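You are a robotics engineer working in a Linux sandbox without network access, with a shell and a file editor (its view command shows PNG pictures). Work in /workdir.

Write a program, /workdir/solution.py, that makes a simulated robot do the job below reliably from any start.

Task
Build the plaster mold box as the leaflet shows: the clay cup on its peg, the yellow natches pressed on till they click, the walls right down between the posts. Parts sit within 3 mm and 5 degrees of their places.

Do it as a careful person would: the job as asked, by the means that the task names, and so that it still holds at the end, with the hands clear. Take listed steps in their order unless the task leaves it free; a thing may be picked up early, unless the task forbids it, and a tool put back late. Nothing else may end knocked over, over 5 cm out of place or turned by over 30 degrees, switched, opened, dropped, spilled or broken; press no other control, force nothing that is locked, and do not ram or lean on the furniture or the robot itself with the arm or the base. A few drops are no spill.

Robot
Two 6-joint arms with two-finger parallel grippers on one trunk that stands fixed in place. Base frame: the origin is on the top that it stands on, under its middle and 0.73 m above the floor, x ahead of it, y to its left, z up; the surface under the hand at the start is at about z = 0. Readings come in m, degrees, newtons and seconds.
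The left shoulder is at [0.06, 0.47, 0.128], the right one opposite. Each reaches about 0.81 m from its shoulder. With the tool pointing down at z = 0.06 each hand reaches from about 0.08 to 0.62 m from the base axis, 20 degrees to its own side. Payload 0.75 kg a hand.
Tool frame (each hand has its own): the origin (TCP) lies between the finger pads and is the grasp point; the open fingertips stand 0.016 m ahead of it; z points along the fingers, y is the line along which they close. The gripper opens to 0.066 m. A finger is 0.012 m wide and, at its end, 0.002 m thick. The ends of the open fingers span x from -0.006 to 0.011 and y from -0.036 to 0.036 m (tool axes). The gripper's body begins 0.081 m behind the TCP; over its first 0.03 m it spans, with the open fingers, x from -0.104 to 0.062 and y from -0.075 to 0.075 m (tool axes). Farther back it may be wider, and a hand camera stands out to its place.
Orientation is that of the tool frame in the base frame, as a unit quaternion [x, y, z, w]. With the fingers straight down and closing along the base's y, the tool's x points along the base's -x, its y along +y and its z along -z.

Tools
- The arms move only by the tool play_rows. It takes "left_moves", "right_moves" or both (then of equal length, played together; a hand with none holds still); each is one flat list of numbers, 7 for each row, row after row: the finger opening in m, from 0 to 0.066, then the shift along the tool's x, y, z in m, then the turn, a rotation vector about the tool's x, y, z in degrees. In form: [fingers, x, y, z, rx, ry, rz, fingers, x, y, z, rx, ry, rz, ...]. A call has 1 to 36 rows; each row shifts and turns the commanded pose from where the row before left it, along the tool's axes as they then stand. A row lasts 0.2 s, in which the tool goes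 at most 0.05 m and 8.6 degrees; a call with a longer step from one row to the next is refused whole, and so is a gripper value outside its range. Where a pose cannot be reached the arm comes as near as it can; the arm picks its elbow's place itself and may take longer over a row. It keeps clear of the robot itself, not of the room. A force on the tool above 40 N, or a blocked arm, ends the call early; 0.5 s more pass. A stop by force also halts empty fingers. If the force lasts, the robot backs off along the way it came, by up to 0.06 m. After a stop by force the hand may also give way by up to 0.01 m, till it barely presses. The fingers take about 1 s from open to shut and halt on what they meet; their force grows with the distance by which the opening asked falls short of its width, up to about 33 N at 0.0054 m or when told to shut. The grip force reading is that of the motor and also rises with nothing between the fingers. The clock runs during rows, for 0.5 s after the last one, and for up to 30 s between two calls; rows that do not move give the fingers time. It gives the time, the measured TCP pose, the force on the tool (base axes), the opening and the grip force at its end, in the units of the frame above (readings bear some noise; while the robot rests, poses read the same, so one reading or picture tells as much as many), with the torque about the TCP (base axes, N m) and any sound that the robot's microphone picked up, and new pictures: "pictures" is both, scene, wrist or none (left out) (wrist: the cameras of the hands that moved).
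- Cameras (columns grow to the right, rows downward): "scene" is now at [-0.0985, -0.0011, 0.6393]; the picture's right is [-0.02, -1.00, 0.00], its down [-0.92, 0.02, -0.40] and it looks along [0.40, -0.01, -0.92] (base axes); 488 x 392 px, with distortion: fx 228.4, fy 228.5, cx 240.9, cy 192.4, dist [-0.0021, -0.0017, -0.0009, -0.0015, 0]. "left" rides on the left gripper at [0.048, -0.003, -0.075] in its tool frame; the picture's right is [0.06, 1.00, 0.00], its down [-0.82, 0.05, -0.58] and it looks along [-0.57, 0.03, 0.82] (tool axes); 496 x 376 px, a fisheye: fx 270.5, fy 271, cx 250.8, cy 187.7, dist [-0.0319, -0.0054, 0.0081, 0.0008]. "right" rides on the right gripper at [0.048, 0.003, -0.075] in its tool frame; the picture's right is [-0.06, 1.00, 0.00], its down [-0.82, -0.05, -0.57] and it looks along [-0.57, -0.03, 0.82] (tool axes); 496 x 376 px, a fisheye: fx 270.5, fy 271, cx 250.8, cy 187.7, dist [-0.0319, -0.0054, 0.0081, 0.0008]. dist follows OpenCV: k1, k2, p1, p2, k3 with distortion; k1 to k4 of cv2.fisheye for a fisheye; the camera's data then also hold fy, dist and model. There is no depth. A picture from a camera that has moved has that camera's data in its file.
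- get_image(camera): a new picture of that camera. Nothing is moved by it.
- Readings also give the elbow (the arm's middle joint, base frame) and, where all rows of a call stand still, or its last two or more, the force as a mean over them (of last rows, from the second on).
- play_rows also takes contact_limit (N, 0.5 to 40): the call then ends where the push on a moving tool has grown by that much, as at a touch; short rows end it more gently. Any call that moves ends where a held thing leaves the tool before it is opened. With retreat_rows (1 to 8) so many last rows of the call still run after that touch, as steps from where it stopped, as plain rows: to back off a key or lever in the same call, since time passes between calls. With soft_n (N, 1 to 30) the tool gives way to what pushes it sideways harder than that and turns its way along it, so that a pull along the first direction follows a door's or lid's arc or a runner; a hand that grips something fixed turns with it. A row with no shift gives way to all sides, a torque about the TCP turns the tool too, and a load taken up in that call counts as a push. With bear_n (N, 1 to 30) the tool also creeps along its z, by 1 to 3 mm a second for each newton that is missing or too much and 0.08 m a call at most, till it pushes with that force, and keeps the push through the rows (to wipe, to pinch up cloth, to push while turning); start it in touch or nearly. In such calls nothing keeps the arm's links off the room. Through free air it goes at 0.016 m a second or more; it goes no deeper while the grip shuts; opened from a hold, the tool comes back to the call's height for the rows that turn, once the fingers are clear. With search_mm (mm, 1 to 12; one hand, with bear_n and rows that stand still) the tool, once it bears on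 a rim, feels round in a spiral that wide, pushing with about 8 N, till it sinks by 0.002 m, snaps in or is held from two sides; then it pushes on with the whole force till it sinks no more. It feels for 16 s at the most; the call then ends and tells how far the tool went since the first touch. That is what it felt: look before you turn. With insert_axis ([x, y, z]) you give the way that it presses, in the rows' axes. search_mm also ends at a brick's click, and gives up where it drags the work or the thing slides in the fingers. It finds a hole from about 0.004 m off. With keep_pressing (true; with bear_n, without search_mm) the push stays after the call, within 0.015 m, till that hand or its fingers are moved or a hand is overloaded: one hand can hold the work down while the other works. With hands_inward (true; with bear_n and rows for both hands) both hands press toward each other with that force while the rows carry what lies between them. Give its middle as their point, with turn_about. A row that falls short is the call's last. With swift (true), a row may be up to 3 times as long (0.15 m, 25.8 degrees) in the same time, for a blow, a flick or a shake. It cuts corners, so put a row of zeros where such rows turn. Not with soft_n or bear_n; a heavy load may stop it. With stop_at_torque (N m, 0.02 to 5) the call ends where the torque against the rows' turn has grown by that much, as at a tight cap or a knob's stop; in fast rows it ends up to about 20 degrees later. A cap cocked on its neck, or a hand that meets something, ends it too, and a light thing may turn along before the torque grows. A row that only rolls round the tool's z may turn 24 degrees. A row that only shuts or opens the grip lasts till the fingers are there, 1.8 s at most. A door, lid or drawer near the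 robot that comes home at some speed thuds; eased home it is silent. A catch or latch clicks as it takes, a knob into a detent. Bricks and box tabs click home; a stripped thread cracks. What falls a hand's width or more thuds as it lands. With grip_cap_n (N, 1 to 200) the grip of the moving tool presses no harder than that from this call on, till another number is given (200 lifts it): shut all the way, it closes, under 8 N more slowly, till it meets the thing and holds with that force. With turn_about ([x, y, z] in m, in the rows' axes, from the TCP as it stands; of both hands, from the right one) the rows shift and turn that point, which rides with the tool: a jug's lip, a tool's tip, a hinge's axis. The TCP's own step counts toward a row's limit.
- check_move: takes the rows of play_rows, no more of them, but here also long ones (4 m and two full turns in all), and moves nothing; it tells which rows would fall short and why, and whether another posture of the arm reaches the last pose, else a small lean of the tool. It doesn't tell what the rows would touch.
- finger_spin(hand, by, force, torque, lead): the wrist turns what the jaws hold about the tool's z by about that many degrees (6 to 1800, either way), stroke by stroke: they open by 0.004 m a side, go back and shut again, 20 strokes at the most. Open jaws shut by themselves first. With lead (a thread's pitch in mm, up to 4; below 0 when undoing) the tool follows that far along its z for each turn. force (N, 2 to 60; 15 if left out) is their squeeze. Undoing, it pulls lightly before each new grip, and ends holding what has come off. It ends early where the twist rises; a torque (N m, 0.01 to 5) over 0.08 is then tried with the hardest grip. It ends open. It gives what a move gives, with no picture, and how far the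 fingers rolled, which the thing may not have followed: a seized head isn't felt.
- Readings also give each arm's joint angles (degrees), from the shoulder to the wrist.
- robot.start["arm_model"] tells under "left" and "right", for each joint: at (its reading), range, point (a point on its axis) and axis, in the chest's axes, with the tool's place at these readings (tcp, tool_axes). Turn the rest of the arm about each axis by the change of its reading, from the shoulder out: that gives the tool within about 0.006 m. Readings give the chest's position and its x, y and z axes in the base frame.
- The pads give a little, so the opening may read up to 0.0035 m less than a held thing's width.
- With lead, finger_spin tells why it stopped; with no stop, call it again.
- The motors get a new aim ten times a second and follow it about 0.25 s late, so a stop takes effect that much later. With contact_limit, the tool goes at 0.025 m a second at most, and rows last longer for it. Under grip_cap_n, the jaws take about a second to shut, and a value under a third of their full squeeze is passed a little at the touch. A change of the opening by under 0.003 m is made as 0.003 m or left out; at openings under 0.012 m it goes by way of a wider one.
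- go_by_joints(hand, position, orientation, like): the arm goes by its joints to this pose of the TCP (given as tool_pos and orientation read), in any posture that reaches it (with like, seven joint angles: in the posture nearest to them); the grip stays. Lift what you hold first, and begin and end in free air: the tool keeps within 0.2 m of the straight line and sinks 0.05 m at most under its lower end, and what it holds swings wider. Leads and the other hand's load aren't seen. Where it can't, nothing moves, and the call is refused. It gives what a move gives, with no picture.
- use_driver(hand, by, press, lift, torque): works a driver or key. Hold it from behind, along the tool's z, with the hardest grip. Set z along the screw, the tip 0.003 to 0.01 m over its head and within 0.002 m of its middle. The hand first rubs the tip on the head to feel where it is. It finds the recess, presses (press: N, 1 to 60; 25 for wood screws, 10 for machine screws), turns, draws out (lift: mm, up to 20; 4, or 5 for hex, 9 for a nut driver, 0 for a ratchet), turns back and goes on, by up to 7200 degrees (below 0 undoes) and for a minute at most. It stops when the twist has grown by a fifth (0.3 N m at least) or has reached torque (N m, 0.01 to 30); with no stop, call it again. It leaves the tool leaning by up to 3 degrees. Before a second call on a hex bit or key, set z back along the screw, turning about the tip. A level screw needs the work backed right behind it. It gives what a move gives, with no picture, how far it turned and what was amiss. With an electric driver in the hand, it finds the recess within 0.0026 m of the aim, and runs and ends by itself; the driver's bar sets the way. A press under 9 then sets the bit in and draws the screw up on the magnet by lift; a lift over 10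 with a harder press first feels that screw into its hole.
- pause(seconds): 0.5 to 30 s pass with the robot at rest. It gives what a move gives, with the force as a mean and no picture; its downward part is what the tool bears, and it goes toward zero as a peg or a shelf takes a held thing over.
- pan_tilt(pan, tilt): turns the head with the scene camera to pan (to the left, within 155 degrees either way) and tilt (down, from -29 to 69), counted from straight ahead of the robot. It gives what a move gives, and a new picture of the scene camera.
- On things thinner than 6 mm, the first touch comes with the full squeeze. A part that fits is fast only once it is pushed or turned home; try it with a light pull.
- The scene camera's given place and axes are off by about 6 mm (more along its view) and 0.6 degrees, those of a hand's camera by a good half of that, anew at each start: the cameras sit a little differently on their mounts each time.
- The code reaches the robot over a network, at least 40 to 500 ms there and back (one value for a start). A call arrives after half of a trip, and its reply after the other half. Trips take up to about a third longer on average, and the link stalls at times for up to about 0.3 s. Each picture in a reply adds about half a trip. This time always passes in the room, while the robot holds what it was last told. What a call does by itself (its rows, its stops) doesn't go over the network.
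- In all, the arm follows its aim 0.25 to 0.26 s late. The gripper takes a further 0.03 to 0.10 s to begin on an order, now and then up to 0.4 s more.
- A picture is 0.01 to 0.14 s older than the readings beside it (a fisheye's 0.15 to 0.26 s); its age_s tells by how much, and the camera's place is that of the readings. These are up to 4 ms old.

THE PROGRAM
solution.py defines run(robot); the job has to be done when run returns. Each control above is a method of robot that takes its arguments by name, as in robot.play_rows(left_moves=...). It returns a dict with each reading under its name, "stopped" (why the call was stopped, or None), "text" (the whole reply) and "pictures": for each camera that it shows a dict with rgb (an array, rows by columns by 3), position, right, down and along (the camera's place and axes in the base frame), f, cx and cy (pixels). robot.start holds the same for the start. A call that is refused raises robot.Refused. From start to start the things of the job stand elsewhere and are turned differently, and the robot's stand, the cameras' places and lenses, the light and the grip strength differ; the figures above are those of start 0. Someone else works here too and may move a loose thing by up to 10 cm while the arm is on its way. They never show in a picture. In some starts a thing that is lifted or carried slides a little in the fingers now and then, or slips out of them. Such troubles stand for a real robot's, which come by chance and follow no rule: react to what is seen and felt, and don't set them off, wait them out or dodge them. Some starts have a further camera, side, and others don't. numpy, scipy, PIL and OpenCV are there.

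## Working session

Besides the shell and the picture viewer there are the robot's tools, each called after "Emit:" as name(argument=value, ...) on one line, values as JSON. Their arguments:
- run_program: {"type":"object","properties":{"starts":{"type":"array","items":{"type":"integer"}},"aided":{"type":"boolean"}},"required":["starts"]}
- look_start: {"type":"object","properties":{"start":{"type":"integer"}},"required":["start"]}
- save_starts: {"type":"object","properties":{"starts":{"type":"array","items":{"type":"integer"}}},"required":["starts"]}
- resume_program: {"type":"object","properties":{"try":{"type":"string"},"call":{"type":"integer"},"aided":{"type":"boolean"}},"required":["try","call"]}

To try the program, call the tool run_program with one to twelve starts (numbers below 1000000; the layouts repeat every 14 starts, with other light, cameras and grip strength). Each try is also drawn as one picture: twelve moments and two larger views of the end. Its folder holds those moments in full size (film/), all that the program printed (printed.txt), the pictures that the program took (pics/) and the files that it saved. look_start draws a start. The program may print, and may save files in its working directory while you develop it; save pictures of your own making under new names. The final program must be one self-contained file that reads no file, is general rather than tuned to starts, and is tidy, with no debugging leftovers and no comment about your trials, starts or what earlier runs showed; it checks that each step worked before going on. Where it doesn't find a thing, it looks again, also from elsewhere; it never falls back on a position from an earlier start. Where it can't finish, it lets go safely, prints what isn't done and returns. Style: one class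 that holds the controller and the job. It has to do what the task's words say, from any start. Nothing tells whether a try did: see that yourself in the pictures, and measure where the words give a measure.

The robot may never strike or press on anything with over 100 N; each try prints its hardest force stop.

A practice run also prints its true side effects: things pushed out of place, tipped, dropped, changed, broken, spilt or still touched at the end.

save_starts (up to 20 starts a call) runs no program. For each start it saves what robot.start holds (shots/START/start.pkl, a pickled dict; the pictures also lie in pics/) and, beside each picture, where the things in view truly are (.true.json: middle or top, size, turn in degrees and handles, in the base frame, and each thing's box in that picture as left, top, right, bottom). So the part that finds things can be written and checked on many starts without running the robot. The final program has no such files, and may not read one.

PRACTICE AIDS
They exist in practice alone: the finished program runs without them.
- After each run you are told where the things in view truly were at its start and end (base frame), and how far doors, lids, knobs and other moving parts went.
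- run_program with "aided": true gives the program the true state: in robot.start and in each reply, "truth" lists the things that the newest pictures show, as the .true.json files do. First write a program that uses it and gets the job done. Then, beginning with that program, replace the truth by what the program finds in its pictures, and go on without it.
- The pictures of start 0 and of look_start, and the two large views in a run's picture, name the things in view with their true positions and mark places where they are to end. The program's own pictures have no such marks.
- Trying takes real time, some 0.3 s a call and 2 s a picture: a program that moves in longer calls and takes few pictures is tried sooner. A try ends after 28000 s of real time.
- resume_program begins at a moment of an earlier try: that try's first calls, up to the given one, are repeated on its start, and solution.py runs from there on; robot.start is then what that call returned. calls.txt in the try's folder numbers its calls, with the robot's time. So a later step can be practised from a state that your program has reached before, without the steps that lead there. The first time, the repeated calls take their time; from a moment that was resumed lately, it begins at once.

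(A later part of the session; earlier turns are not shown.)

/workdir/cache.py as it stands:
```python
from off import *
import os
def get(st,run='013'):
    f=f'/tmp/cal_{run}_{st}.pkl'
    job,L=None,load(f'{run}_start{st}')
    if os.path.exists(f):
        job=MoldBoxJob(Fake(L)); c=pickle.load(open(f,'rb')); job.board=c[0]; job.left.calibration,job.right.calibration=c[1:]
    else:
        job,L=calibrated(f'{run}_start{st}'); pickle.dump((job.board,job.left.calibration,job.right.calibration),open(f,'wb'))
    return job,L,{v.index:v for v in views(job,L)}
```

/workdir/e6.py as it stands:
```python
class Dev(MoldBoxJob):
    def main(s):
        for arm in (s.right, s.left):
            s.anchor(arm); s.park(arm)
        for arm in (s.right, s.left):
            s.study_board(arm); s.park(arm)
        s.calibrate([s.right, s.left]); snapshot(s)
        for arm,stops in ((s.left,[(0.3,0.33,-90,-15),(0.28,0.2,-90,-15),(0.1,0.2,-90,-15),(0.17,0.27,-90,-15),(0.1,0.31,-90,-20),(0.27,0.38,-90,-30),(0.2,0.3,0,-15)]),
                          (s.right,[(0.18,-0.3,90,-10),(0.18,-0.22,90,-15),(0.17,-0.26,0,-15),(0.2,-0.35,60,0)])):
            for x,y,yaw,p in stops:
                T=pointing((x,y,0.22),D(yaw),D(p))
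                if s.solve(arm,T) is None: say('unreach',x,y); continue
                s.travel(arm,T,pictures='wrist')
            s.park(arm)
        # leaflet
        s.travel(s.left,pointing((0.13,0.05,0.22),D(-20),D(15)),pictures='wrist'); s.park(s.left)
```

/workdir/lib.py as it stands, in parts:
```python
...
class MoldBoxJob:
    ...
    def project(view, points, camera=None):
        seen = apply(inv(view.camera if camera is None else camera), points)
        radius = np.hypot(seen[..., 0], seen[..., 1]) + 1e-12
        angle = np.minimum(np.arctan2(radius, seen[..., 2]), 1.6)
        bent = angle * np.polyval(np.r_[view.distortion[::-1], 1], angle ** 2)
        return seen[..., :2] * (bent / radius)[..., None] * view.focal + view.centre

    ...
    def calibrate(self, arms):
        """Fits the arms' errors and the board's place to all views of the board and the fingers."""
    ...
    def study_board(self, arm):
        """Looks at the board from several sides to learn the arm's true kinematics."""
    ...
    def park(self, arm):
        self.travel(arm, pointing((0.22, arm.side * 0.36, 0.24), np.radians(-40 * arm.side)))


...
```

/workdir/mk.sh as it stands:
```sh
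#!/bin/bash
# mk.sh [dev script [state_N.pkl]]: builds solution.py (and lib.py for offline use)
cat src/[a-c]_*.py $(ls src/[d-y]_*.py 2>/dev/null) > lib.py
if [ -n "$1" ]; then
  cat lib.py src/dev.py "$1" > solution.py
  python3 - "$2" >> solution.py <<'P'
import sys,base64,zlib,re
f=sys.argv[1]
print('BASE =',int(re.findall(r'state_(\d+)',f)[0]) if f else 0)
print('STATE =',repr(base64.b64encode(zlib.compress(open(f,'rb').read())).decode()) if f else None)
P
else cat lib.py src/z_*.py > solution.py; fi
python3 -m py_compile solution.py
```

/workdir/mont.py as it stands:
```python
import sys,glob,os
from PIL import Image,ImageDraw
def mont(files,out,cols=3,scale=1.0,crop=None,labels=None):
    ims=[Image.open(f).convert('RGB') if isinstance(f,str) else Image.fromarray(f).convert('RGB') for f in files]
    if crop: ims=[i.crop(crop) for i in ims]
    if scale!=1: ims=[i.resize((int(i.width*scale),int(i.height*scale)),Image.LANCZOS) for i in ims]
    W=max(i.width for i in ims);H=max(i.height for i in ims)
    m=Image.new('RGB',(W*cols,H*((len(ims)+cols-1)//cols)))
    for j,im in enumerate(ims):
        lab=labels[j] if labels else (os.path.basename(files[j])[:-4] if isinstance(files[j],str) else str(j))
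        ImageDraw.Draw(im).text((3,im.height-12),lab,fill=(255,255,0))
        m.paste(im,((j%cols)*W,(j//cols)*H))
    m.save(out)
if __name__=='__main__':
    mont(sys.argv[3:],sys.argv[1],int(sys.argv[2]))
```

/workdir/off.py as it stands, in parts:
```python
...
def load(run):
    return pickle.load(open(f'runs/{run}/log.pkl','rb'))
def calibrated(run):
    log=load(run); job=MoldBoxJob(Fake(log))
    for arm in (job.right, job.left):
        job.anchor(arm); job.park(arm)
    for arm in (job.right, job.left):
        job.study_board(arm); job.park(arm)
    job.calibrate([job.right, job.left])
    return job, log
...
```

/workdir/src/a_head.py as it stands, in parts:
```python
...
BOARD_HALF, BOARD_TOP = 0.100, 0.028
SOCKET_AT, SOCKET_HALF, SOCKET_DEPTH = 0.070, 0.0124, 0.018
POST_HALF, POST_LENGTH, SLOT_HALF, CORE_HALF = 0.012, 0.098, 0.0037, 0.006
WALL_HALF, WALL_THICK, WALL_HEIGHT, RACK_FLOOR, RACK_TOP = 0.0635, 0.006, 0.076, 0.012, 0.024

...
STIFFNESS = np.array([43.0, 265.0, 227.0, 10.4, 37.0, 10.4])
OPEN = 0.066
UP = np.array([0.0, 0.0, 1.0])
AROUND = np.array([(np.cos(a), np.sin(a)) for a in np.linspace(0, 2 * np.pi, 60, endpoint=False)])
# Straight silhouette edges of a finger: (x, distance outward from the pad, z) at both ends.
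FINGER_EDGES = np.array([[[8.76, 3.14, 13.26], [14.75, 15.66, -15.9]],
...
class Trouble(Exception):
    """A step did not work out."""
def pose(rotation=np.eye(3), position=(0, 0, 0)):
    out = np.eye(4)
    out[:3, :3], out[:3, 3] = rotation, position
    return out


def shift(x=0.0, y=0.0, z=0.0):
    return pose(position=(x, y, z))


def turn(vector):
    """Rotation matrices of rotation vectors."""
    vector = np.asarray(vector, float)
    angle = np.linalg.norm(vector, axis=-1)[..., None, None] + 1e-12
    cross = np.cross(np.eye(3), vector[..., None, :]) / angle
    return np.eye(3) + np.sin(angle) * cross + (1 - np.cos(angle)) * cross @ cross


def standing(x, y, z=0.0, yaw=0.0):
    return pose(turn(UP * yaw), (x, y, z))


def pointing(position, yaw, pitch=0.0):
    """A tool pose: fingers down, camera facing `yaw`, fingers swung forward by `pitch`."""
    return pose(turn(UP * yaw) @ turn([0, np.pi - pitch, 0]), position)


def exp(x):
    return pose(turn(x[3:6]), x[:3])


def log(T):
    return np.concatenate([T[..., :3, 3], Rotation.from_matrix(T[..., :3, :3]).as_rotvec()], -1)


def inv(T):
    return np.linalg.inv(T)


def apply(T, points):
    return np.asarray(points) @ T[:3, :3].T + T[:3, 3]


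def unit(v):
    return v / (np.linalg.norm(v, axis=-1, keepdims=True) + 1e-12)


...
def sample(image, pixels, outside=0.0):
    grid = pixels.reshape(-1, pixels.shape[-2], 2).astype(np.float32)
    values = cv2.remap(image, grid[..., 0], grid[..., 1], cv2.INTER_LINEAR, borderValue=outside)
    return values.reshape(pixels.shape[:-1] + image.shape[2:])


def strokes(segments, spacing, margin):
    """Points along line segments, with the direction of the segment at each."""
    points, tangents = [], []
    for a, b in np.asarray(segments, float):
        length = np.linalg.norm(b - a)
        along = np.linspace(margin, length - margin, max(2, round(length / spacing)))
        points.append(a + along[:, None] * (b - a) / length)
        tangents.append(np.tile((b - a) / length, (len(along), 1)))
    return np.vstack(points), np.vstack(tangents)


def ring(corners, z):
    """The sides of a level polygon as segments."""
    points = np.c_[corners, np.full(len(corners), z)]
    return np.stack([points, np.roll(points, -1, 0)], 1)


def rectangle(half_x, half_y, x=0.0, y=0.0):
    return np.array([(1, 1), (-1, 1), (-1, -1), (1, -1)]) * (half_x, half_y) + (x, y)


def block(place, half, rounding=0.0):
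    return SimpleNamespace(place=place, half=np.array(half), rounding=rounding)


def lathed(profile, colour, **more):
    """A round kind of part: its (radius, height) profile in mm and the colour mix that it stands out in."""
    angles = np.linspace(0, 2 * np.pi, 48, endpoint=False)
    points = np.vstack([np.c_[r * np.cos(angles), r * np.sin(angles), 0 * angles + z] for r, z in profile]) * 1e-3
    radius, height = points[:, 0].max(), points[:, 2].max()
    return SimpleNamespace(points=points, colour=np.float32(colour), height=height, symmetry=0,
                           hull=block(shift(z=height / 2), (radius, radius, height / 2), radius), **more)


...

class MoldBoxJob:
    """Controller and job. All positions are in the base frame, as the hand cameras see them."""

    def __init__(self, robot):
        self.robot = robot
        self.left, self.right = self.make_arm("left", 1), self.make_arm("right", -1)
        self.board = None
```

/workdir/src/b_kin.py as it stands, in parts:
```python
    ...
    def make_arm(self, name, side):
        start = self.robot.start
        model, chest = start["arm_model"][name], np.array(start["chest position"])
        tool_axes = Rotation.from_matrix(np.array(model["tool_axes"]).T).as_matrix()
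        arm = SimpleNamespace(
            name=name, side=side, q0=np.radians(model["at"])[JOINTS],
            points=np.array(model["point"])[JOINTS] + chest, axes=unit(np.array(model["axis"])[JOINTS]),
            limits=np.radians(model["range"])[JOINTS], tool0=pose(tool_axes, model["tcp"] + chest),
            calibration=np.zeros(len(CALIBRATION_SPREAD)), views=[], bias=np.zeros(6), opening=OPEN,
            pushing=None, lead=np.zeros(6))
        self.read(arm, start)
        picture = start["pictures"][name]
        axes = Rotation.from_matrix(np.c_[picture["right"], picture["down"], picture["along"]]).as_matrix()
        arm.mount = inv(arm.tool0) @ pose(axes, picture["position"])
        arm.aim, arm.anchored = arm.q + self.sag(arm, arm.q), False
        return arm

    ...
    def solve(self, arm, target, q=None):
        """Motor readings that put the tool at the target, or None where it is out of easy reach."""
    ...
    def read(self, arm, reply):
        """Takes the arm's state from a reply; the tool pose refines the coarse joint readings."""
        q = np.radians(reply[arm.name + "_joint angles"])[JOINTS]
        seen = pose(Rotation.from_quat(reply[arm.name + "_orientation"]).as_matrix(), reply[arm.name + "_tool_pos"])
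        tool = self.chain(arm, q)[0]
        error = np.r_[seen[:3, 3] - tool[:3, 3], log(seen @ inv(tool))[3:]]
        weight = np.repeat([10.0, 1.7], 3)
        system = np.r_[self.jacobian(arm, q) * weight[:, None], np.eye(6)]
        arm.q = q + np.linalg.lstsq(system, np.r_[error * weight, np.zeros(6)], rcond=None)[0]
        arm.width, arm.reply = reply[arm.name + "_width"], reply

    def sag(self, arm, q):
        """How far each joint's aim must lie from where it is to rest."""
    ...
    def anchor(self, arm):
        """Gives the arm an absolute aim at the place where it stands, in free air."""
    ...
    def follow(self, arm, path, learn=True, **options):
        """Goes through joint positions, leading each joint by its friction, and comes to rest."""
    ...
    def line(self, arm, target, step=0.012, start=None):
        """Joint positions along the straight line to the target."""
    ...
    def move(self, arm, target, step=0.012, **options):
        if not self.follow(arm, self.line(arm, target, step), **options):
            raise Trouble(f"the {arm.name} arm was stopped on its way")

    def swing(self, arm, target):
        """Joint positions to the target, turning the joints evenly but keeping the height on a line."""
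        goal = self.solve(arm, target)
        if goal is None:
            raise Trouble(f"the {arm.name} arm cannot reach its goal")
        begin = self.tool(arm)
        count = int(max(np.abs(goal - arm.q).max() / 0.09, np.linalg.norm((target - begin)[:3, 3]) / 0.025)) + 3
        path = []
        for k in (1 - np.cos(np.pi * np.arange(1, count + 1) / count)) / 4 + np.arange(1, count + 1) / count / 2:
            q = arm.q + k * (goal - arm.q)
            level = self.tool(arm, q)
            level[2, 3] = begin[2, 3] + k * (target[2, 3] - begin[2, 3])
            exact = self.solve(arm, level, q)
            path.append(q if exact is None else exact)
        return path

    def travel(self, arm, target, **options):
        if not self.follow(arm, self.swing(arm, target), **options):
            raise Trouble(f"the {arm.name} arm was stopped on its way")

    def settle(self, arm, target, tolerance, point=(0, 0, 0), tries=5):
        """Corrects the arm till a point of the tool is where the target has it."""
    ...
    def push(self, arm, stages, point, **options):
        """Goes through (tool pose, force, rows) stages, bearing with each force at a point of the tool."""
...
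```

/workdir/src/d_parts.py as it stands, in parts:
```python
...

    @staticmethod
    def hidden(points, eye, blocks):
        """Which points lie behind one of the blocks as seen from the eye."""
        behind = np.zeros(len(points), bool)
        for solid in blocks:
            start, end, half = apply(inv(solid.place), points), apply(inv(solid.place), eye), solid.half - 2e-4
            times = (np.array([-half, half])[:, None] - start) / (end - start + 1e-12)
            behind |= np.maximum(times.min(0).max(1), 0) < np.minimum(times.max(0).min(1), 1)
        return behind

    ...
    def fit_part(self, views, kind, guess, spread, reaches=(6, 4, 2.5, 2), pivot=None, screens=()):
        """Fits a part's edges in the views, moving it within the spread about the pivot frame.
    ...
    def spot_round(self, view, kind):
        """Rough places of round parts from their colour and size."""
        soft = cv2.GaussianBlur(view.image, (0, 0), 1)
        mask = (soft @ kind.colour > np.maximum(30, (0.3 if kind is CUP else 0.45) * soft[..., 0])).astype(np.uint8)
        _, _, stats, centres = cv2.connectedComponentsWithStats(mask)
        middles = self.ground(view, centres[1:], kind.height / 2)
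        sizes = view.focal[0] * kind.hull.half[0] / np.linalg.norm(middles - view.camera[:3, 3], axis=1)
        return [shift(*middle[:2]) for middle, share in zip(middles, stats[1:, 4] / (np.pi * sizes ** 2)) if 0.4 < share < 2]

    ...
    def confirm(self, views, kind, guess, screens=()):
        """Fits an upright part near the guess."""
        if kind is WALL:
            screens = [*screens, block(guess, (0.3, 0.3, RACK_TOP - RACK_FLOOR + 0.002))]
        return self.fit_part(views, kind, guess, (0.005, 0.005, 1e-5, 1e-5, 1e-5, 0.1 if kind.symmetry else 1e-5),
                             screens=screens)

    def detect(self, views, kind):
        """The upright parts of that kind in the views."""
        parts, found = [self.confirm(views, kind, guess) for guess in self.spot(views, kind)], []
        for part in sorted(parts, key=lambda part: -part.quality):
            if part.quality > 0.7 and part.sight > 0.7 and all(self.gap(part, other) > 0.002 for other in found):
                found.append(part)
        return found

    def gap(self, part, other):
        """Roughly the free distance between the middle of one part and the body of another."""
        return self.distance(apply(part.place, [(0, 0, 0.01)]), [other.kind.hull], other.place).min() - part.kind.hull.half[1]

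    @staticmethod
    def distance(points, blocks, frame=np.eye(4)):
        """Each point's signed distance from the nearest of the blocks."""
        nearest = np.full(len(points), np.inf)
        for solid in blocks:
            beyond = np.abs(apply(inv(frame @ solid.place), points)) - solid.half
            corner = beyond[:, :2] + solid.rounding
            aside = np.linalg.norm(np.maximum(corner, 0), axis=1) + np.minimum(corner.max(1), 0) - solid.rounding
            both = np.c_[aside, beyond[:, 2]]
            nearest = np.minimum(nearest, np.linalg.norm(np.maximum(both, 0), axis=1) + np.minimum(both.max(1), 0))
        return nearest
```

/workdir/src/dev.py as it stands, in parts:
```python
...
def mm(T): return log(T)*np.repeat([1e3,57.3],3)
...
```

View /workdir/v/a.png

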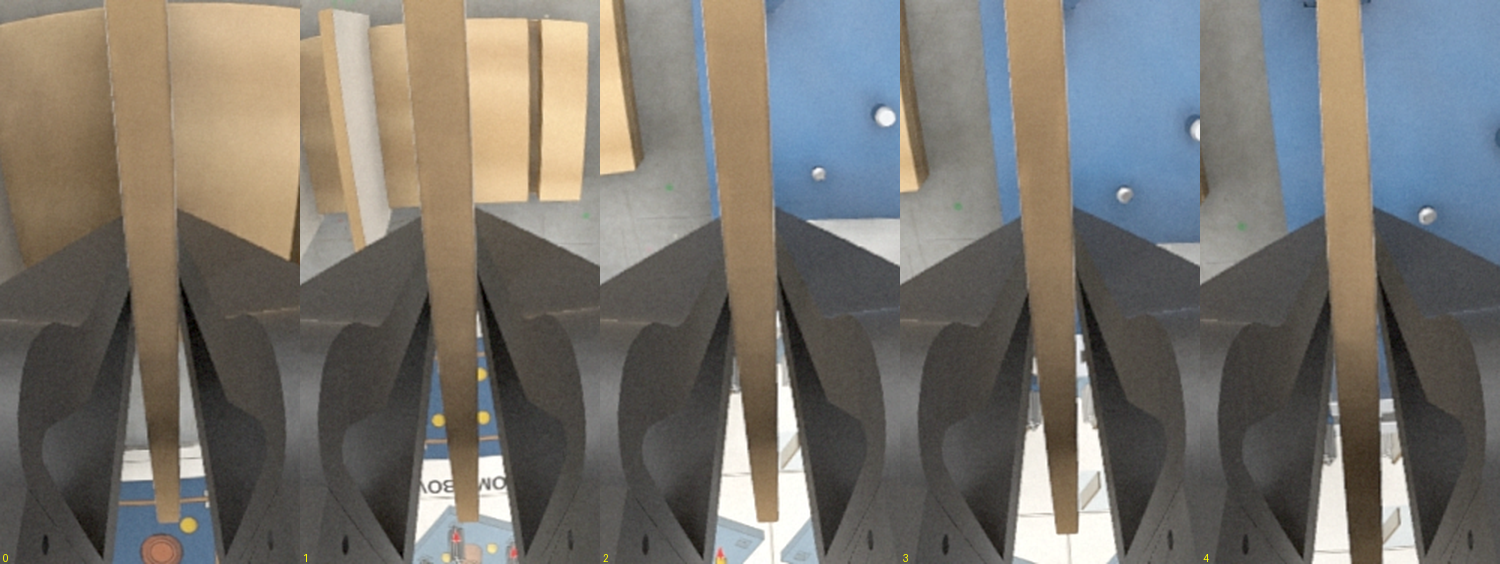

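```bash
cd /workdir && grep -E "pressed|hover|pause" runs/010_start0/dev.txt | cut -c1-620 | head -13; cat > t24.py <<'E'
from cache import *
from mont import mont
ims=[]
for st in range(1,13):
    job,L,V=get(st); vs=[V[i] for i in V if 3<i<26 and V[i].camera[2,3]<0.31]
    cell=0.0005; x,y=np.meshgrid(*[np.arange(-0.055,0.0551,cell)]*2)
    P=[]
    for v in vs:
        px=job.project(v,apply(job.board,np.stack([x,y,0*x+0.002],-1)))
        P.append(np.where(sample(v.free,px)>0.99,sample(v.tint,px),np.nan))
    m=np.nanmedian(P,0); base=np.median(m)
    n,lab,stt,c=cv2.connectedComponentsWithStats((m>base/2).astype(np.uint8))
    print(st,len(vs),round(base),((c[1:]*cell-0.055)*1e3).round(1).tolist(),stt[1:,4])
E
python3 t24.py
```

```text
40 hover t 136.0 tool [172.3  -17.22  80.84] off [ -0.2    0.36 -14.84  -0.09  -0.11   0.13] w 0.0514 32.7 F [-0.3, -1.4, -1.3] None []
41 pressed t 141.6 tool [172.06 -17.15  64.43] off [-0.13  0.12  1.57 -0.49 -1.69  0.3 ] w 0.0514 32.6 F [1.9, -8.6, 3.7] stopped in row 3 (left hand): it sank and bears again, or is held from two sides; the commanded pose is now the measured one ['the left tool went since the first touch: [-0.0008, 0.0033, -0.0118]', 'stopped in row 3 (left hand): it sank and bears again, or is held from two sides; the commanded pose is now the measured one']
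42 pause t 143.7 tool [172.08 -17.18  64.42] off [-0.15  0.14  1.58 -0.55 -1.76  0.3 ] w 0.0514 33.0 F [1.2, -6.7, 3.4] None []
60 hover t 188.4 tool [207.78 -52.53  60.19] off [ 0.46  0.23 -8.19 -0.11  0.09  0.02] w 0.0209 32.7 F [-1.8, 9.0, -2.2] None []
61 pressed t 206.5 tool [207.02 -52.34  47.  ] off [ 1.13 -0.17  5.   -0.07 -0.94 -0.22] w 0.0204 32.9 F [2.5, -11.1, 2.7] stopped in row 3 (left hand): it sank and bears again, or is held from two sides; the commanded pose is now the measured one ['the left tool went since the first touch: [-0.0017, 0.0031, -0.0085]', 'heard: snap', 'stopped in row 3 (left hand): it sank and bears again, or is held from two sides; the commanded pose is now the measured one']
62 pause t 208.5 tool [207.   -52.27  47.02] off [ 1.2  -0.13  4.98 -0.06 -0.96 -0.22] w 0.0204 33.1 F [2.1, -9.2, 3.0] None []
77 hover t 249.8 tool [208.38  18.77  59.68] off [ 0.16  0.45 -7.68 -0.02 -0.02 -0.08] w 0.0209 32.6 F [1.7, -4.6, -1.2] None []
78 pressed t 256.8 tool [207.95  19.22  49.58] off [ 0.18 -0.17  2.42 -1.96 -0.94 -0.02] w 0.0211 33.4 F [-0.6, -0.3, -0.2] stopped in row 3 (left hand): it sank and bears again, or is held from two sides; the commanded pose is now the measured one ['the left tool went since the first touch: [-0.0014, 0.003, -0.0064]', 'heard: snap', 'stopped in row 3 (left hand): it sank and bears again, or is held from two sides; the commanded pose is now the measured one']
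79 pause t 258.8 tool [207.83  19.21  49.58] off [ 0.08 -0.24  2.42 -1.96 -0.94 -0.02] w 0.0211 32.5 F [0.9, 0.4, -0.6] None []
95 hover t 297.7 tool [136.59  18.58  60.37] off [-0.74  0.17 -8.37  0.21 -0.11 -0.06] w 0.0209 32.5 F [0.1, 0.4, -1.4] None []
96 pressed t 314.9 tool [135.38  19.25  48.68] off [ 0.59 -0.21  3.32  0.31 -0.54 -0.4 ] w 0.0209 32.7 F [1.3, -2.2, 3.2] stopped in row 3 (left hand): it sank and bears again, or is held from two sides; the commanded pose is now the measured one ['the left tool went since the first touch: [-0.0018, 0.0037, -0.0072]', 'heard: snap', 'stopped in row 3 (left hand): it sank and bears again, or is held from two sides; the commanded pose is now the measured one']
97 pause t 316.9 tool [135.37  19.26  48.62] off [ 0.6  -0.2   3.38  0.37 -0.55 -0.4 ] w 0.0209 33.1 F [0.3, -2.8, 3.0] None []
115 hover t 359.6 tool [242.07 -87.54 109.89] off [ -9.68   0.13 -25.09  -0.04  -0.22  -0.05] w 0.0235 32.9 F [1.4, -5.8, -0.9] None []
1 18 -62 [[36.3, -36.4], [0.4, -0.2], [-36.4, 36.3], [36.3, 36.3]] [183 379 194 181]
2 18 -66 [[36.3, -36.5], [0.6, 0.3], [-36.3, 36.2], [36.3, 36.2]] [224 403 213 205]
3 18 -77 [[36.1, -36.3], [0.3, 0.2], [-36.4, 36.5], [36.2, 36.5]] [166 287 177 170]
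4 18 -64 [[36.2, -36.3], [0.8, -6.5], [0.4, 0.6], [-36.5, 36.3], [36.3, 36.6]] [194   2 372 200 187]
5 18 -55 [[36.3, -36.3], [0.2, 0.6], [-36.3, 36.4], [36.3, 36.7]] [215 379 206 199]
6 18 -67 [[36.3, -36.5], [0.4, 0.4], [-36.3, 36.2], [36.3, 36.2]] [204 377 206 193]
7 18 -65 [[36.4, -36.4], [0.1, -0.3], [-36.3, 36.1], [36.3, 36.1]] [178 336 184 177]
8 18 -59 [[36.3, -36.6], [0.1, 0.1], [-36.4, 36.2], [36.2, 36.3]] [215 384 210 202]
9 18 -68 [[36.4, -36.5], [0.6, -0.1], [-36.4, 36.2], [36.4, 36.4]] [185 337 198 196]
10 18 -62 [[36.3, -36.6], [0.1, -0.6], [-36.4, 36.2], [36.2, 36.6]] [185 345 185 183]
11 18 -62 [[36.3, -36.5], [0.1, -0.1], [-36.4, 36.1], [36.2, 36.0]] [207 396 206 202]
12 18 -61 [[36.4, -36.5], [0.6, 0.0], [-36.3, 36.3], [36.4, 36.5]] [208 386 203 203]
```

```bash
cd /workdir && python3 - <<'E'
s=open('src/a_head.py').read()
s=s.replace('''WALL_HALF, WALL_THICK''','''PEG_HEIGHT, STUD_HEIGHT = 0.012, 0.004
WALL_HALF, WALL_THICK''',1)
s=s.replace('''OPEN = 0.066
''','''OPEN = 0.066
PAD = np.array([0.004, 0.0, 0.012])
CARRY = 0.125
''')
a=s.index('def lathed'); b=s.index('class MoldBoxJob')
s=s[:a]+'''def cloud(low, high, spacing):
    """A grid of points that fills a box given in mm."""
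    axes = [np.linspace(a, b, int(np.ceil((b - a) / spacing)) + 1) for a, b in zip(low, high)]
    return np.stack(np.meshgrid(*axes), -1).reshape(-1, 3) * 1e-3


def drum(radius, low, high, x=0.0, y=0.0):
    return block(shift(x, y, (low + high) / 2), (radius, radius, (high - low) / 2), radius)


def lathed(profile, colour, **more):
    """A round kind of part: its (radius, height) profile in mm and the colour mix that it stands out in."""
    angles = np.linspace(0, 2 * np.pi, 48, endpoint=False)
    points = np.vstack([np.c_[r * np.cos(angles), r * np.sin(angles), 0 * angles + z] for r, z in profile]) * 1e-3
    radius, height = points[:, 0].max(), points[:, 2].max()
    return SimpleNamespace(points=points, colour=np.float32(colour), height=height, symmetry=0, floor=0.0, aside=0.0,
                           body=[drum(radius, 0, 0.68 * height), drum(0.85 * radius, 0, height)],
                           half=(radius, radius), pitches=(0, -12, 12, -24, 24), **more)


def extruded(outline, height, solids, spacing, least, **more):
    """A kind of part with straight edges; `solids` are the (half x, half y, x, y) of the bars that make it."""
    low, high = ring(outline, 0), ring(outline, height)
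    outer = np.abs(outline).max(1) > CORE_HALF
    points, tangents = map(np.vstack, zip(strokes(np.r_[low, high], spacing, 0.0015, least),
                                          strokes(np.stack([low[outer, 0], high[outer, 0]], 1), 0.008, 0.004)))
    return SimpleNamespace(points=points, tangents=tangents, colour=None, height=height, outline=outline,
                           solids=[block(shift(x, y, height / 2), (a, b, height / 2)) for a, b, x, y in solids],
                           body=[block(shift(z=height / 2), (*outline.max(0), height / 2))], half=outline.max(0), **more)


# The hand in its tool frame: slide, camera, bracket and wrist; and one finger, counted outward from its pad.
HAND = np.vstack([cloud((-18, -75, -92), (18, 75, -70), 12), cloud((20, -12, -88), (62, 12, -70), 12),
                  cloud((-110, -25, -132), (-36, 25, -90), 15), cloud((-35, -35, -215), (35, 35, -92), 24)])
FINGER = np.vstack([cloud((-2 - 23 * k, 0, z), (10 + 18 * k, 2 + 26 * k, z), 12)
                    for z in range(17, -70, -7) for k in [min((17 - z) / 56, 1)]])
# The robot's own mast and arm bases.
FIXTURES = [drum(0.047, 0, 0.05), drum(0.036, 0, 0.1), block(shift(-0.02, 0, 0.3), (0.034, 0.014, 0.3)),
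            *[drum(radius, 0, top, 0.06, y) for y in (0.47, -0.47) for radius, top in ((0.105, 0.02), (0.07, 0.15))]]

# The parts, with their origins in the middle of the foot. `grips` are the heights at which the pads may take one,
# `aside` is how far off its middle, and `pitches` are the leans of the hand in degrees.
SLOTTED_SIDE = np.array([(POST_HALF, -SLOT_HALF), (CORE_HALF, -SLOT_HALF), (CORE_HALF, SLOT_HALF),
                         (POST_HALF, SLOT_HALF), (POST_HALF, POST_HALF)])
BAR_HALF, BAR_AT = (POST_HALF - SLOT_HALF) / 2, (POST_HALF + SLOT_HALF) / 2
CUP = lathed([(26.7, 0), (27, 10), (26.4, 20), (25.3, 28), (24.4, 35), (22.6, 40), (17.2, 50), (13, 53)], (1, -1, 0),
             name="cup", opening=OPEN, grips=(0.022,))
NATCH = lathed([(10.8, 0)] + [(11.2 * np.cos(a), 10.5 + 9.5 * np.sin(a)) for a in np.linspace(0, np.pi / 2, 8)],
               (0.5, 0.5, -1), name="natch", opening=0.036, grips=(0.009,))
POST = extruded(np.vstack([SLOTTED_SIDE @ turn(UP * k * np.pi / 2)[:2, :2].T for k in range(4)]), POST_LENGTH,
                [(CORE_HALF, CORE_HALF, 0, 0)] + [(BAR_HALF, BAR_HALF, x, y) for x, y in rectangle(BAR_AT, BAR_AT)],
                0.003, 2, name="post", symmetry=4, floor=0.0, opening=0.038, grips=(0.05, 0.063, 0.076), aside=0.0,
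                pitches=(10, 20, 0, -10))
WALL = extruded(rectangle(WALL_HALF, WALL_THICK / 2), WALL_HEIGHT, [(WALL_HALF, WALL_THICK / 2, 0, 0)],
                0.005, 5, name="wall", symmetry=2, floor=RACK_FLOOR, opening=0.02, grips=(0.036,), aside=0.02,
                pitches=(0, 10, -10))


'''+s[b:]
s=s.replace("def strokes(segments, spacing, margin):","def strokes(segments, spacing, margin, least=2):").replace("max(2, round(length / spacing))","max(least, round(length / spacing))")
s=s.replace("""        self.board = None
""","""        self.board, self.leaflet = None, []
        self.loose, self.goals = [], []
""")
open('src/a_head.py','w').write(s)

s=open('src/b_kin.py').read()
s=s.replace("pushing=None, lead=np.zeros(6))","pushing=None, lead=np.zeros(6), held=None, hold=None, heard=\"\")")
s=s.replace("""        arm.width, arm.reply = reply[arm.name + "_width"], reply
""","""        arm.width, arm.reply = reply[arm.name + "_width"], reply
        arm.heard += "".join(line for line in reply["text"].splitlines() if line.startswith("heard"))
""")
a=s.index('    def swing('); b=s.index('    def travel(')
s=s[:a]+'''    def swing(self, arm, target):
        """Joint positions to the target by way of the free lane between the mast and the leaflet."""
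        goal = self.solve(arm, target)
        if goal is None:
            raise Trouble(f"the {arm.name} arm cannot reach its goal")
        ends = self.tool(arm)[:3, 3], target[:3, 3]
        route = np.array([ends[0], *ends, ends[1]])
        if np.linalg.norm(ends[1] - ends[0]) > 0.1:
            route[1:3, 0], route[1:3, 2] = np.clip(route[1:3, 0], 0.13, 0.26), route[:, 2].max()
        way = np.r_[0, np.cumsum(np.linalg.norm(np.diff(route, axis=0), axis=1) + 1e-6)]
        count = int(max(np.abs(goal - arm.q).max() / 0.09, way[-1] / 0.025)) + 3
        path = []
        for k in (1 - np.cos(np.pi * np.arange(1, count + 1) / count)) / 4 + np.arange(1, count + 1) / count / 2:
            q = arm.q + k * (goal - arm.q)
            position = [np.interp(k * way[-1], way, route[:, axis]) for axis in range(3)]
            path.append(self.solve(arm, pose(self.tool(arm, q)[:3, :3], position), q))
        return [q for q in path if q is not None]

'''+s[b:]
open('src/b_kin.py','w').write(s)

s=open('src/d_parts.py').read()
s=s.replace("kind.hull.half[0]","kind.half[0]")
s=s.replace("return self.distance(apply(part.place, [(0, 0, 0.01)]), [other.kind.hull], other.place).min() - part.kind.hull.half[1]","return self.distance(apply(part.place, [(0, 0, 0.01)]), self.bodies([other]))[0] - part.kind.half[1]")
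s=s.replace("def distance(points, blocks, frame=np.eye(4)):","def distance(points, blocks):").replace("inv(frame @ solid.place)","inv(solid.place)")
s=s.replace('''    def gap(self''','''    @staticmethod
    def bodies(parts):
        return [block(part.place @ solid.place, solid.half, solid.rounding) for part in parts for solid in part.kind.body]

    def gap(self''')
open('src/d_parts.py','w').write(s)
E
cat > src/e_plan.py <<'E'

    # ---------------------------------------------------------------- finding and planning

    def look(self, arm, stops):
        """Views from (x, y, z, yaw, pitch) stops, given for the left arm and mirrored for the right."""
        views = []
        for x, y, z, yaw, pitch in stops:
            target = pointing((x, arm.side * y, z), np.radians(arm.side * yaw), np.radians(pitch))
            if self.solve(arm, target) is not None:
                self.travel(arm, target, pictures="wrist")
                views.append(self.view(arm))
        return views

    def set_goals(self):
        """Lists the places of the parts in the leaflet's order, with the studs found on the board."""
        cell = 0.0005
        x, y = np.meshgrid(*[np.arange(-0.055, 0.055, cell)] * 2)
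        points, plans = apply(self.board, np.stack([x, y, 0 * x + STUD_HEIGHT / 2], -1)), []
        for view in self.left.views + self.right.views:
            pixels = self.project(view, points)
            plans.append(np.ma.masked_where(sample(view.free, pixels) < 0.99, sample(view.tint, pixels)))
        plan = np.ma.median(np.ma.stack(plans), 0)
        _, _, stats, centres = cv2.connectedComponentsWithStats((plan > np.ma.median(plan) / 2).filled(0).astype(np.uint8))
        studs = [at for at, area in zip(centres[1:] * cell - 0.055, stats[1:, 4]) if area > 80 and np.hypot(*at) > 0.035]
        if len(studs) != 3:
            raise Trouble("the three studs are not to be seen")
        studs.sort(key=lambda at: at[1] - 0.1 * at[0])
        quarter, a = np.pi / 2, SOCKET_AT
        self.goals = [
            SimpleNamespace(kind=kind, name=name, place=self.board @ place, aim=self.board @ place, done=False)
            for kind, name, place in [
                (CUP, "cup", shift()),
                *[(NATCH, f"natch {number + 1}", shift(*at)) for number, at in enumerate(studs)],
                (POST, "far right post", shift(a, -a, -SOCKET_DEPTH)), (POST, "near right post", shift(-a, -a, -SOCKET_DEPTH)),
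                (POST, "far left post", shift(a, a, -SOCKET_DEPTH)), (POST, "near left post", shift(-a, a, -SOCKET_DEPTH)),
                (WALL, "left wall", shift(0, a)), (WALL, "far wall", standing(a, 0, 0, quarter)),
                (WALL, "near wall", standing(-a, 0, 0, quarter)), (WALL, "right wall", shift(0, -a))]]

    def survey(self, arm):
        """Finds the loose parts on the arm's side, from further stops while some are missing."""
        kinds = (CUP, NATCH, POST) if arm is self.left else (WALL,)
        wanted = {kind.name: sum(goal.kind is kind and not goal.done for goal in self.goals) for kind in kinds}
        rounds = ([[(0.3, 0.33, 0.22, -90, -15), (0.28, 0.2, 0.22, -90, -15), (0.1, 0.2, 0.22, -90, -15),
                    (0.1, 0.31, 0.22, -90, -20), (0.17, 0.27, 0.22, -90, -15)],
                   [(0.27, 0.38, 0.22, -90, -30), (0.33, 0.4, 0.29, -20, -10), (0.2, 0.3, 0.22, 0, -15),
                    (0.15, 0.28, 0.22, 180, -10), (0.18, 0.12, 0.22, -90, -15)]]
                  if arm is self.left else
                  [[(0.2, 0.35, 0.22, -60, 0), (0.17, 0.26, 0.22, 0, -15), (0.18, 0.22, 0.22, -90, -15),
                    (0.12, 0.3, 0.22, -90, -10)],
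                   [(0.27, 0.32, 0.22, -90, -10), (0.16, 0.26, 0.22, 180, -10), (0.22, 0.3, 0.25, -30, -10)]])
        self.fingers(arm, OPEN)
        views = []
        for stops in rounds:
            views += self.look(arm, stops)
            found = [part for kind in kinds if wanted[kind.name] for part in self.detect(views, kind)
                     if np.abs(apply(inv(self.board), part.place[:3, 3])[:2]).max() > BOARD_HALF]
            if all(sum(part.kind.name == name for part in found) >= count for name, count in wanted.items()):
                break
        self.loose = found + [part for part in self.loose if part.kind.name not in wanted]
        arm.surveyed = True

    def allow_for_leaflet(self):
        """Keeps clear of the leaflet, which leans back behind the board and ends short of the parts beside it."""
        rim = self.board[0, 3] + BOARD_HALF + 0.02
        end = min([part.place[1, 3] - 0.045 for part in self.loose if part.place[0, 3] > rim - 0.02] + [0.33])
        self.leaflet = [block(pose(turn([0, np.radians(20), 0]), (rim, end, 0)) @ shift(0.05, -0.4, 0.14), (0.05, 0.4, 0.14))]

    def others(self, part=None):
        """The bodies of all standing parts but one."""
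        return self.bodies([other for other in self.loose + [goal for goal in self.goals if goal.done] if other is not part])

    @staticmethod
    def raised(place):
        """A part's pose lifted to where it is carried."""
        return shift(z=CARRY - place[2, 3]) @ place

    def merit(self, arm, kind, hold, places, obstacles):
        """How good it is to have a part at these poses: free room about the hand in mm, less awkward reach."""
        tools, stretch = [place @ inv(hold) for place in places], 0.0
        fingers = FINGER + (0, kind.opening / 2, 0)
        points = np.vstack([apply(tool, np.r_[HAND, fingers, fingers * (1, -1, 1)]) for tool in tools])
        room = self.distance(points, obstacles + FIXTURES).min()
        if room < 0.001:
            return -np.inf
        for tool in tools + [self.raised(places[0]) @ inv(hold)]:
            q = self.solve(arm, tool)
            if q is None:
                return -np.inf
            stretch = max(stretch, 10 * (0.8 - q[2]) + 0.3 * abs(q[5]), 0.3 * abs(q[5]))
        return 1000 * min(room, 0.012) + 500 * min(self.distance(points, self.leaflet).min(), 0.01) - stretch

    def best_turn(self, arm, kind, hold, place, obstacles, tilting=False):
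        """The merit and pose of the best of the turns that leave a part looking the same."""
        options = []
        for yaw in np.linspace(0, 2 * np.pi, kind.symmetry or 24, endpoint=False):
            turned = place @ standing(0, 0, 0, yaw)
            places = [turned] + [self.corner_first(arm, turned, SOCKET_DEPTH, 0.0, 10)[0]] * tilting
            options.append((self.merit(arm, kind, hold, places, obstacles), turned))
        return max(options, key=lambda option: option[0])

    def choose(self, arm, parts, goal):
        """The part to take for a goal, its pose as the hand is to face it, and the hold; None if there is no way."""
        kind, options = goal.kind, []
        for height in kind.grips:
            for pitch in kind.pitches:
                hold = shift(*PAD) @ inv(pointing((-kind.aside, 0, height), 0, np.radians(pitch)))
                there = self.best_turn(arm, kind, hold, goal.aim, self.others(), kind is POST)[0]
                cost = 0.2 * abs(pitch - kind.pitches[0]) + 150 * (height - kind.grips[0])
                for part in parts if np.isfinite(there) else []:
                    here, place = self.best_turn(arm, kind, hold, part.place, self.others(part))
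                    options.append((here + there - cost, part, place, hold))
        best = max(options, key=lambda option: option[0], default=[-np.inf])
        return best[1:] if np.isfinite(best[0]) else None
E
cat > src/f_job.py <<'E'

    # ---------------------------------------------------------------- handling

    def carry_to(self, arm, place, tolerance, hold=None):
        """Brings the held part down to a pose from just above it."""
        hold = arm.hold if hold is None else hold
        self.move(arm, shift(z=0.008) @ place @ inv(hold))
        self.move(arm, place @ inv(hold))
        self.settle(arm, place @ inv(hold), tolerance, hold[:3, 3])

    def bear(self, arm, stages, point=(0, 0, 0)):
        """Takes the held part through (pose, force, rows) stages; the force acts at a point of the part."""
        self.push(arm, [(place @ inv(arm.hold), np.asarray(force, float), rows) for place, force, rows in stages],
                  apply(arm.hold, point), pictures="wrist")

    def rise(self, arm):
        """Goes straight up till the fingers, and what they hold, clear all parts."""
        tool = self.tool(arm)
        lowest = apply(tool, arm.hold[:3, 3] if arm.held else (0, 0, 0.02))[2]
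        if lowest < CARRY - 0.005:
            self.follow(arm, self.line(arm, shift(z=CARRY - lowest) @ tool), learn=False, pictures="wrist")
        if not arm.anchored:
            self.anchor(arm)

    def recheck(self, arm, part, place):
        """The part's pose in a new picture, in which the other loose parts also have to be where they were."""
        view = self.view(arm)
        for other in self.loose:
            if other is not part:
                seen = self.confirm([view], other.kind, other.place, self.others(other))
                if seen.sight > 0.7 and seen.quality < 0.45:
                    raise Trouble(f"a {other.kind.name} is no longer where it was")
        seen = self.confirm([view], part.kind, place, self.others(part))
        if seen.quality < 0.6:
            raise Trouble(f"the {part.kind.name} is no longer where it was")
        return seen.place

    def measure_hold(self, arm, resting=False):
        """Finds the held part in the hand's own picture; returns its pose. It may have slid or swivelled."""
        kind = arm.held.kind
        if abs(arm.width + 0.0012 - 2 * kind.half[1]) > 0.0035 + 0.08 * kind.half[1]:
            arm.held = None
            raise Trouble(f"the {kind.name} is not between the fingers")
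        view, tool = self.view(arm), self.tool(arm)
        view.free[:] = 1
        guess = tool @ arm.hold
        pivot = pose(guess[:3, :3], apply(tool, PAD))
        if kind.symmetry:
            spread = (0.004, 0.001, 0.004, 0.01, 0.1, 0.01)
        else:
            spread = (0.003, 0.002, 1e-5, 1e-5, 1e-5, 1e-5) if resting else (1e-4, 1e-4, 0.004, 1e-5, 0.02, 1e-5)
        best = self.fit_part([view], kind, guess, spread, (8, 5, 3, 2, 2), pivot)
        if best.quality < 0.85:
            spread = (0.004, 0.001, 0.004, 0.01, 0.1, 0.01)
            for drop in np.arange(-0.008, 0.8 * kind.height, 0.006):
                for swivel in np.radians((0, -10, 10, -20, 20)):
                    start = pivot @ exp(np.array([0, 0, 0, 0, swivel, 0])) @ shift(z=-drop) @ inv(pivot) @ guess
                    seen = self.fit_part([view], kind, start, spread, (14, 9, 5, 3, 2, 2), pivot)
                    best = seen if seen.quality > best.quality + 0.05 and seen.sight > 0.5 else best
        if best.quality < 0.6:
            raise Trouble(f"the {kind.name} is not to be made out in the hand")
        arm.hold = inv(tool) @ best.place
        return best.place

    def pick(self, arm, part, place, hold):
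        """Takes a part, looking at it again on the way down, and lifts it."""
        kind = part.kind
        self.fingers(arm, kind.opening)
        self.travel(arm, self.raised(place) @ inv(hold), pictures="wrist")
        place = self.recheck(arm, part, place)
        over = kind.height - apply(inv(hold), PAD)[2] + 0.015
        self.move(arm, shift(z=over) @ place @ inv(hold), pictures="wrist")
        place = self.recheck(arm, part, place)
        self.carry_to(arm, place, 0.001, hold)
        self.fingers(arm, 0.0, pictures="wrist")
        self.loose = [other for other in self.loose if other is not part]
        arm.held, arm.hold = part, inv(self.tool(arm)) @ place
        part.place = self.measure_hold(arm, resting=True)
        self.rise(arm)
        self.measure_hold(arm)

    def release(self, arm):
        """Eases off, opens the fingers and goes up; returns the views that were had on the way."""
        kind = arm.held.kind
        self.bear(arm, [(self.tool(arm) @ arm.hold, -UP, 3)])
        self.fingers(arm, kind.opening, pictures="wrist")
        arm.held, views = None, [self.view(arm)]
        self.rise(arm)
        return views + [self.view(arm)]

    # ---------------------------------------------------------------- seating the parts

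    def seat_round(self, arm, place):
        """Presses the cup over its peg, or a natch on to its stud till it clicks."""
        kind = arm.held.kind
        pin, force = (PEG_HEIGHT, 6) if kind is CUP else (STUD_HEIGHT, 24)
        for attempt in range(5):
            self.carry_to(arm, shift(z=pin + 0.003) @ place, 0.0005)
            arm.heard = ""
            if attempt % 2 == 0:
                self.bear(arm, [(place, -2 * UP, 6), (place, -force * UP, 8)])
            else:
                down = inv(self.tool(arm))[:3, :3] @ -UP
                self.read(arm, self.robot.play_rows(**{arm.name + "_moves": [0.0] * 21}, bear_n=max(force, 10),
                                                    search_mm=4, insert_axis=down.tolist(), pictures="wrist"))
                arm.aim, arm.anchored, arm.pushing = arm.q, False, None
            if self.measure_hold(arm)[2, 3] < place[2, 3] + 0.003 and (kind is CUP or "snap" in arm.heard):
                return
            self.rise(arm)
            self.measure_hold(arm)
        raise Trouble(f"the {kind.name} does not go on")

    @staticmethod
    def corner_first(arm, place, height, inset, degrees):
        """A post's pose over its socket, leaning toward the arm with that foot corner lowest; and that corner."""
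        toward = np.array([-1.0, np.sign(apply(inv(place), arm.points[0])[1]), 0.0])
        lean = pose(turn(np.cross(UP, unit(toward)) * np.radians(degrees)))
        return (place @ shift(*((POST_HALF - inset) * toward + height * UP)) @ lean @ shift(*(-POST_HALF * toward)),
                POST_HALF * toward)

    def seat_post(self, arm, place):
        """Dips a post's corner into the socket, draws it into the socket's corner, rights it and presses it down."""
        def at(depth, inset, degrees):
            return self.corner_first(arm, place, SOCKET_DEPTH - depth, inset, degrees)[0]
        corner = self.corner_first(arm, place, 0, 0, 0)[1]
        side = place[:3, :3] @ corner / POST_HALF
        for _ in range(4):
            self.move(arm, at(-0.03, 0.0025, 10) @ inv(arm.hold), pictures="wrist")
            self.measure_hold(arm)
            self.carry_to(arm, at(-0.004, 0.0025, 10), 0.0008)
            self.bear(arm, [(at(0.0025, 0.0025, 10), 0 * UP, 4), (at(0.003, 0, 10), 1.2 * side, 4),
                            (at(0.006, 0, 6), 1.2 * side - UP, 4), (at(0.01, 0, 0), 0.8 * side - UP, 5)], corner)
            if self.measure_hold(arm)[2, 3] < place[2, 3] + SOCKET_DEPTH - 0.004:
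                self.bear(arm, [(place, -2 * UP, 5), (place, -7 * UP, 3)])
                if self.measure_hold(arm)[2, 3] < place[2, 3] + 0.002:
                    return
            self.rise(arm)
        raise Trouble("the post does not go into its socket")

    def seat_wall(self, arm, place):
        """Dips both ends of a wall into the posts' slots, trying nearby if one catches, and pushes it right down."""
        rim = POST_LENGTH - SOCKET_DEPTH
        for x, y in 0.0012 * np.array([(0, 0), (0, 0), (0, 1), (0, -1), (1, 0), (-1, 0), (1, 1), (-1, -1), (1, -1), (-1, 1)]):
            self.carry_to(arm, place @ shift(x, y, rim + 0.003), 0.0005)
            for aside, height, force in ((1, rim - 0.006, 0), (0, rim - 0.018, 0), (0, rim / 2, 0), (0, 0, 6)):
                stage = place @ shift(aside * x, aside * y, height)
                self.bear(arm, [(stage, 0 * UP, 6)] + [(stage, -force * UP, 3)] * (force > 0))
                ends = apply(inv(place) @ self.measure_hold(arm), [(WALL_HALF, 0, 0), (-WALL_HALF, 0, 0)])[:, 2]
                if ends.max() > height + (0.002 if force else 0.0035) + 0.003 * (0 < height < rim - 0.01):
                    break
            else:
                return
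            self.rise(arm)
            self.measure_hold(arm)
        raise Trouble("the wall does not go into its slots")

    def insert(self, arm, goal):
        """Carries the held part to its goal, seats it, lets go and looks whether it sits right."""
        kind = goal.kind
        merit, place = self.best_turn(arm, kind, arm.hold, goal.aim, self.others(), kind is POST)
        if not np.isfinite(merit):
            raise Trouble(f"the {kind.name} sits badly in the hand")
        self.travel(arm, self.raised(place) @ inv(arm.hold), pictures="wrist")
        self.measure_hold(arm)
        {"post": self.seat_post, "wall": self.seat_wall}.get(kind.name, self.seat_round)(arm, place)
        if not self.sits_right(self.release(arm), goal):
            raise Trouble(f"the {goal.name} does not sit right")

    def sits_right(self, views, goal):
        """Whether the views show a part within its tolerance of the goal."""
        board = block(self.board @ shift(z=-BOARD_TOP / 2), (BOARD_HALF, BOARD_HALF, BOARD_TOP / 2))
        swivel = 0.05 if goal.kind.symmetry else 1e-5
        seen = self.fit_part(views, goal.kind, goal.aim, (0.003, 0.003, 0.003, swivel, swivel, swivel),
                             screens=self.others(goal) + [board] * (goal.kind is POST))
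        off = log(inv(goal.aim) @ seen.place)
        goal.place = seen.place
        return seen.quality > 0.6 and np.linalg.norm(off[:3]) < 0.0028 and np.linalg.norm(off[3:]) < np.radians(4)

    # ---------------------------------------------------------------- the job

    def prepare(self):
        arms = self.right, self.left
        for arm in arms:
            self.anchor(arm)
            self.park(arm)
        for arm in arms:
            self.study_board(arm)
            self.park(arm)
        self.calibrate(arms)
        self.set_goals()
        self.survey(self.left)
        self.allow_for_leaflet()

    def use(self, arm):
        """Makes room for an arm by parking the other."""
        other = self.right if arm is self.left else self.left
        if other.side * self.tool(other)[1, 3] < 0.3:
            self.park(other)

    def bring(self, arm, goal):
        """Takes the handiest loose part for a goal and seats it there."""
        self.use(arm)
        if not arm.surveyed:
            self.survey(arm)
        choice = self.choose(arm, [part for part in self.loose if part.kind is goal.kind], goal)
        if choice is None:
            raise Trouble(f"no {goal.kind.name} is found that the hand can take")
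        self.pick(arm, *choice)
        self.insert(arm, goal)

    def relay(self, goal):
        """The left wall is beyond the right arm, which hands it over by standing it in the far slots."""
        station = SimpleNamespace(**vars(next(other for other in self.goals if other.name == "far wall")))
        if not any(part.kind is WALL and self.gap(station, part) < 0 for part in self.loose):
            self.bring(self.right, station)
            self.loose.append(station)
        self.use(self.left)
        choice = self.choose(self.left, [part for part in self.loose if part.kind is WALL and self.gap(station, part) < 0], goal)
        if choice is None:
            raise Trouble("the left hand cannot take the wall over")
        self.pick(self.left, *choice)
        self.insert(self.left, goal)

    def recover(self, arm):
        """Gets the hand empty and clear after a step has failed."""
        if arm.held:
            self.rise(arm)
            self.travel(arm, self.raised(arm.held.place) @ inv(arm.hold))
            self.carry_to(arm, shift(z=0.003) @ arm.held.place, 0.001)
            self.bear(arm, [(arm.held.place, -2 * UP, 4)])
            self.release(arm)
        elif arm.opening == 0:
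            self.fingers(arm, arm.width + 0.012 if arm.width < 0.05 else OPEN)
        self.rise(arm)
        arm.surveyed = False

    def mount(self, goal):
        for _ in range(5):
            try:
                if goal.name == "left wall":
                    self.relay(goal)
                else:
                    self.bring(self.right if goal.kind is WALL else self.left, goal)
                goal.done = True
                return
            except Trouble as trouble:
                print(f"{goal.name}: {trouble}")
                for arm in (self.left, self.right):
                    self.recover(arm)
        raise Trouble(f"the {goal.name} could not be put in place")
E
sed -i 's/held=None, hold=None, heard="")/held=None, hold=None, heard="", surveyed=False)/' src/b_kin.py
./mk.sh e6.py; cat > t25.py <<'E'
from off import *
import json,glob,time
NAMES={'clay cup model':CUP,'yellow natch':NATCH,'corner post':POST,'cottle wall':WALL}
job,L=calibrated('013_start1')
job.set_goals(); base=[(g,inv(job.board)@g.aim) for g in job.goals]
for arm in (job.left,job.right): arm.calibration=arm.calibration*0
def layout(st):
    T={}
    for f in glob.glob(f'shots/{st}/pics/*.true.json'):
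        d=json.load(open(f)); d=d if isinstance(d,list) else d.get('things',d)
        for t in d: T[(t['name'],tuple(t.get('centre',t.get('top',()))))]=t
    return list(T.values())
for st in map(int,sys.argv[1:]):
    T=layout(st); b=[t for t in T if t['name']=='mold board'][0]
    job.board=standing(*b['centre'][:2],BOARD_TOP)
    for g,P in base: g.aim=g.place=job.board@P; g.done=False
    job.loose=[SimpleNamespace(kind=NAMES[t['name']],place=standing(*t['centre'][:2],NAMES[t['name']].floor,np.radians(t['yaw']))) for t in T if t['name'] in NAMES and t['name']!='cottle wall']
    job.allow_for_leaflet()
    job.loose+=[SimpleNamespace(kind=WALL,place=standing(*t['centre'][:2],RACK_FLOOR,np.radians(t['yaw']))) for t in T if t['name']=='cottle wall']
    out=[]; t0=time.process_time()
    for g in job.goals:
        arm=job.right if g.kind is WALL else job.left
        parts=[p for p in job.loose if p.kind is g.kind]
        if g.name=='left wall':
            far=job.goals[9]; c=job.choose(arm,parts,far); job.loose=[p for p in job.loose if p is not c[0]]; arm=job.left; parts=[far]
        c=job.choose(arm,parts,g)
        if c is None: out.append(f'{g.kind.name} NONE({len(parts)})'); g.done=True; continue
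        part,place,hold=c
        m1=job.merit(arm,g.kind,hold,[place],job.others(part)); m2=job.best_turn(arm,g.kind,hold,g.aim,job.others(),g.kind is POST)[0]
        G=inv(hold); out.append(f'{g.kind.name[0]} p{np.degrees(np.arcsin(G[0,2])):.0f} h{apply(G,PAD)[2]*1e3:.0f} {m1:.0f}/{m2:.0f}')
        job.loose=[p for p in job.loose if p is not part]; g.done=True
    print(st,round(time.process_time()-t0),' | '.join(out),flush=True)
E
(OMP_NUM_THREADS=1 python3 t25.py 0 1 2 3 4 5 6 & OMP_NUM_THREADS=1 python3 t25.py 7 8 9 10 11 12 13; wait)
```

```text
Traceback (most recent call last):
  File "/workdir/t25.py", line 14, in <module>
    T=layout(st); b=[t for t in T if t['name']=='mold board'][0]
                    ~~~~~~~~~~~~~~~~~~~~~~~~~~~~~~~~~~~~~~~~~^^^
IndexError: list index out of range
Traceback (most recent call last):
  File "/workdir/t25.py", line 14, in <module>
    T=layout(st); b=[t for t in T if t['name']=='mold board'][0]
                    ~~~~~~~~~~~~~~~~~~~~~~~~~~~~~~~~~~~~~~~~~^^^
IndexError: list index out of range
```

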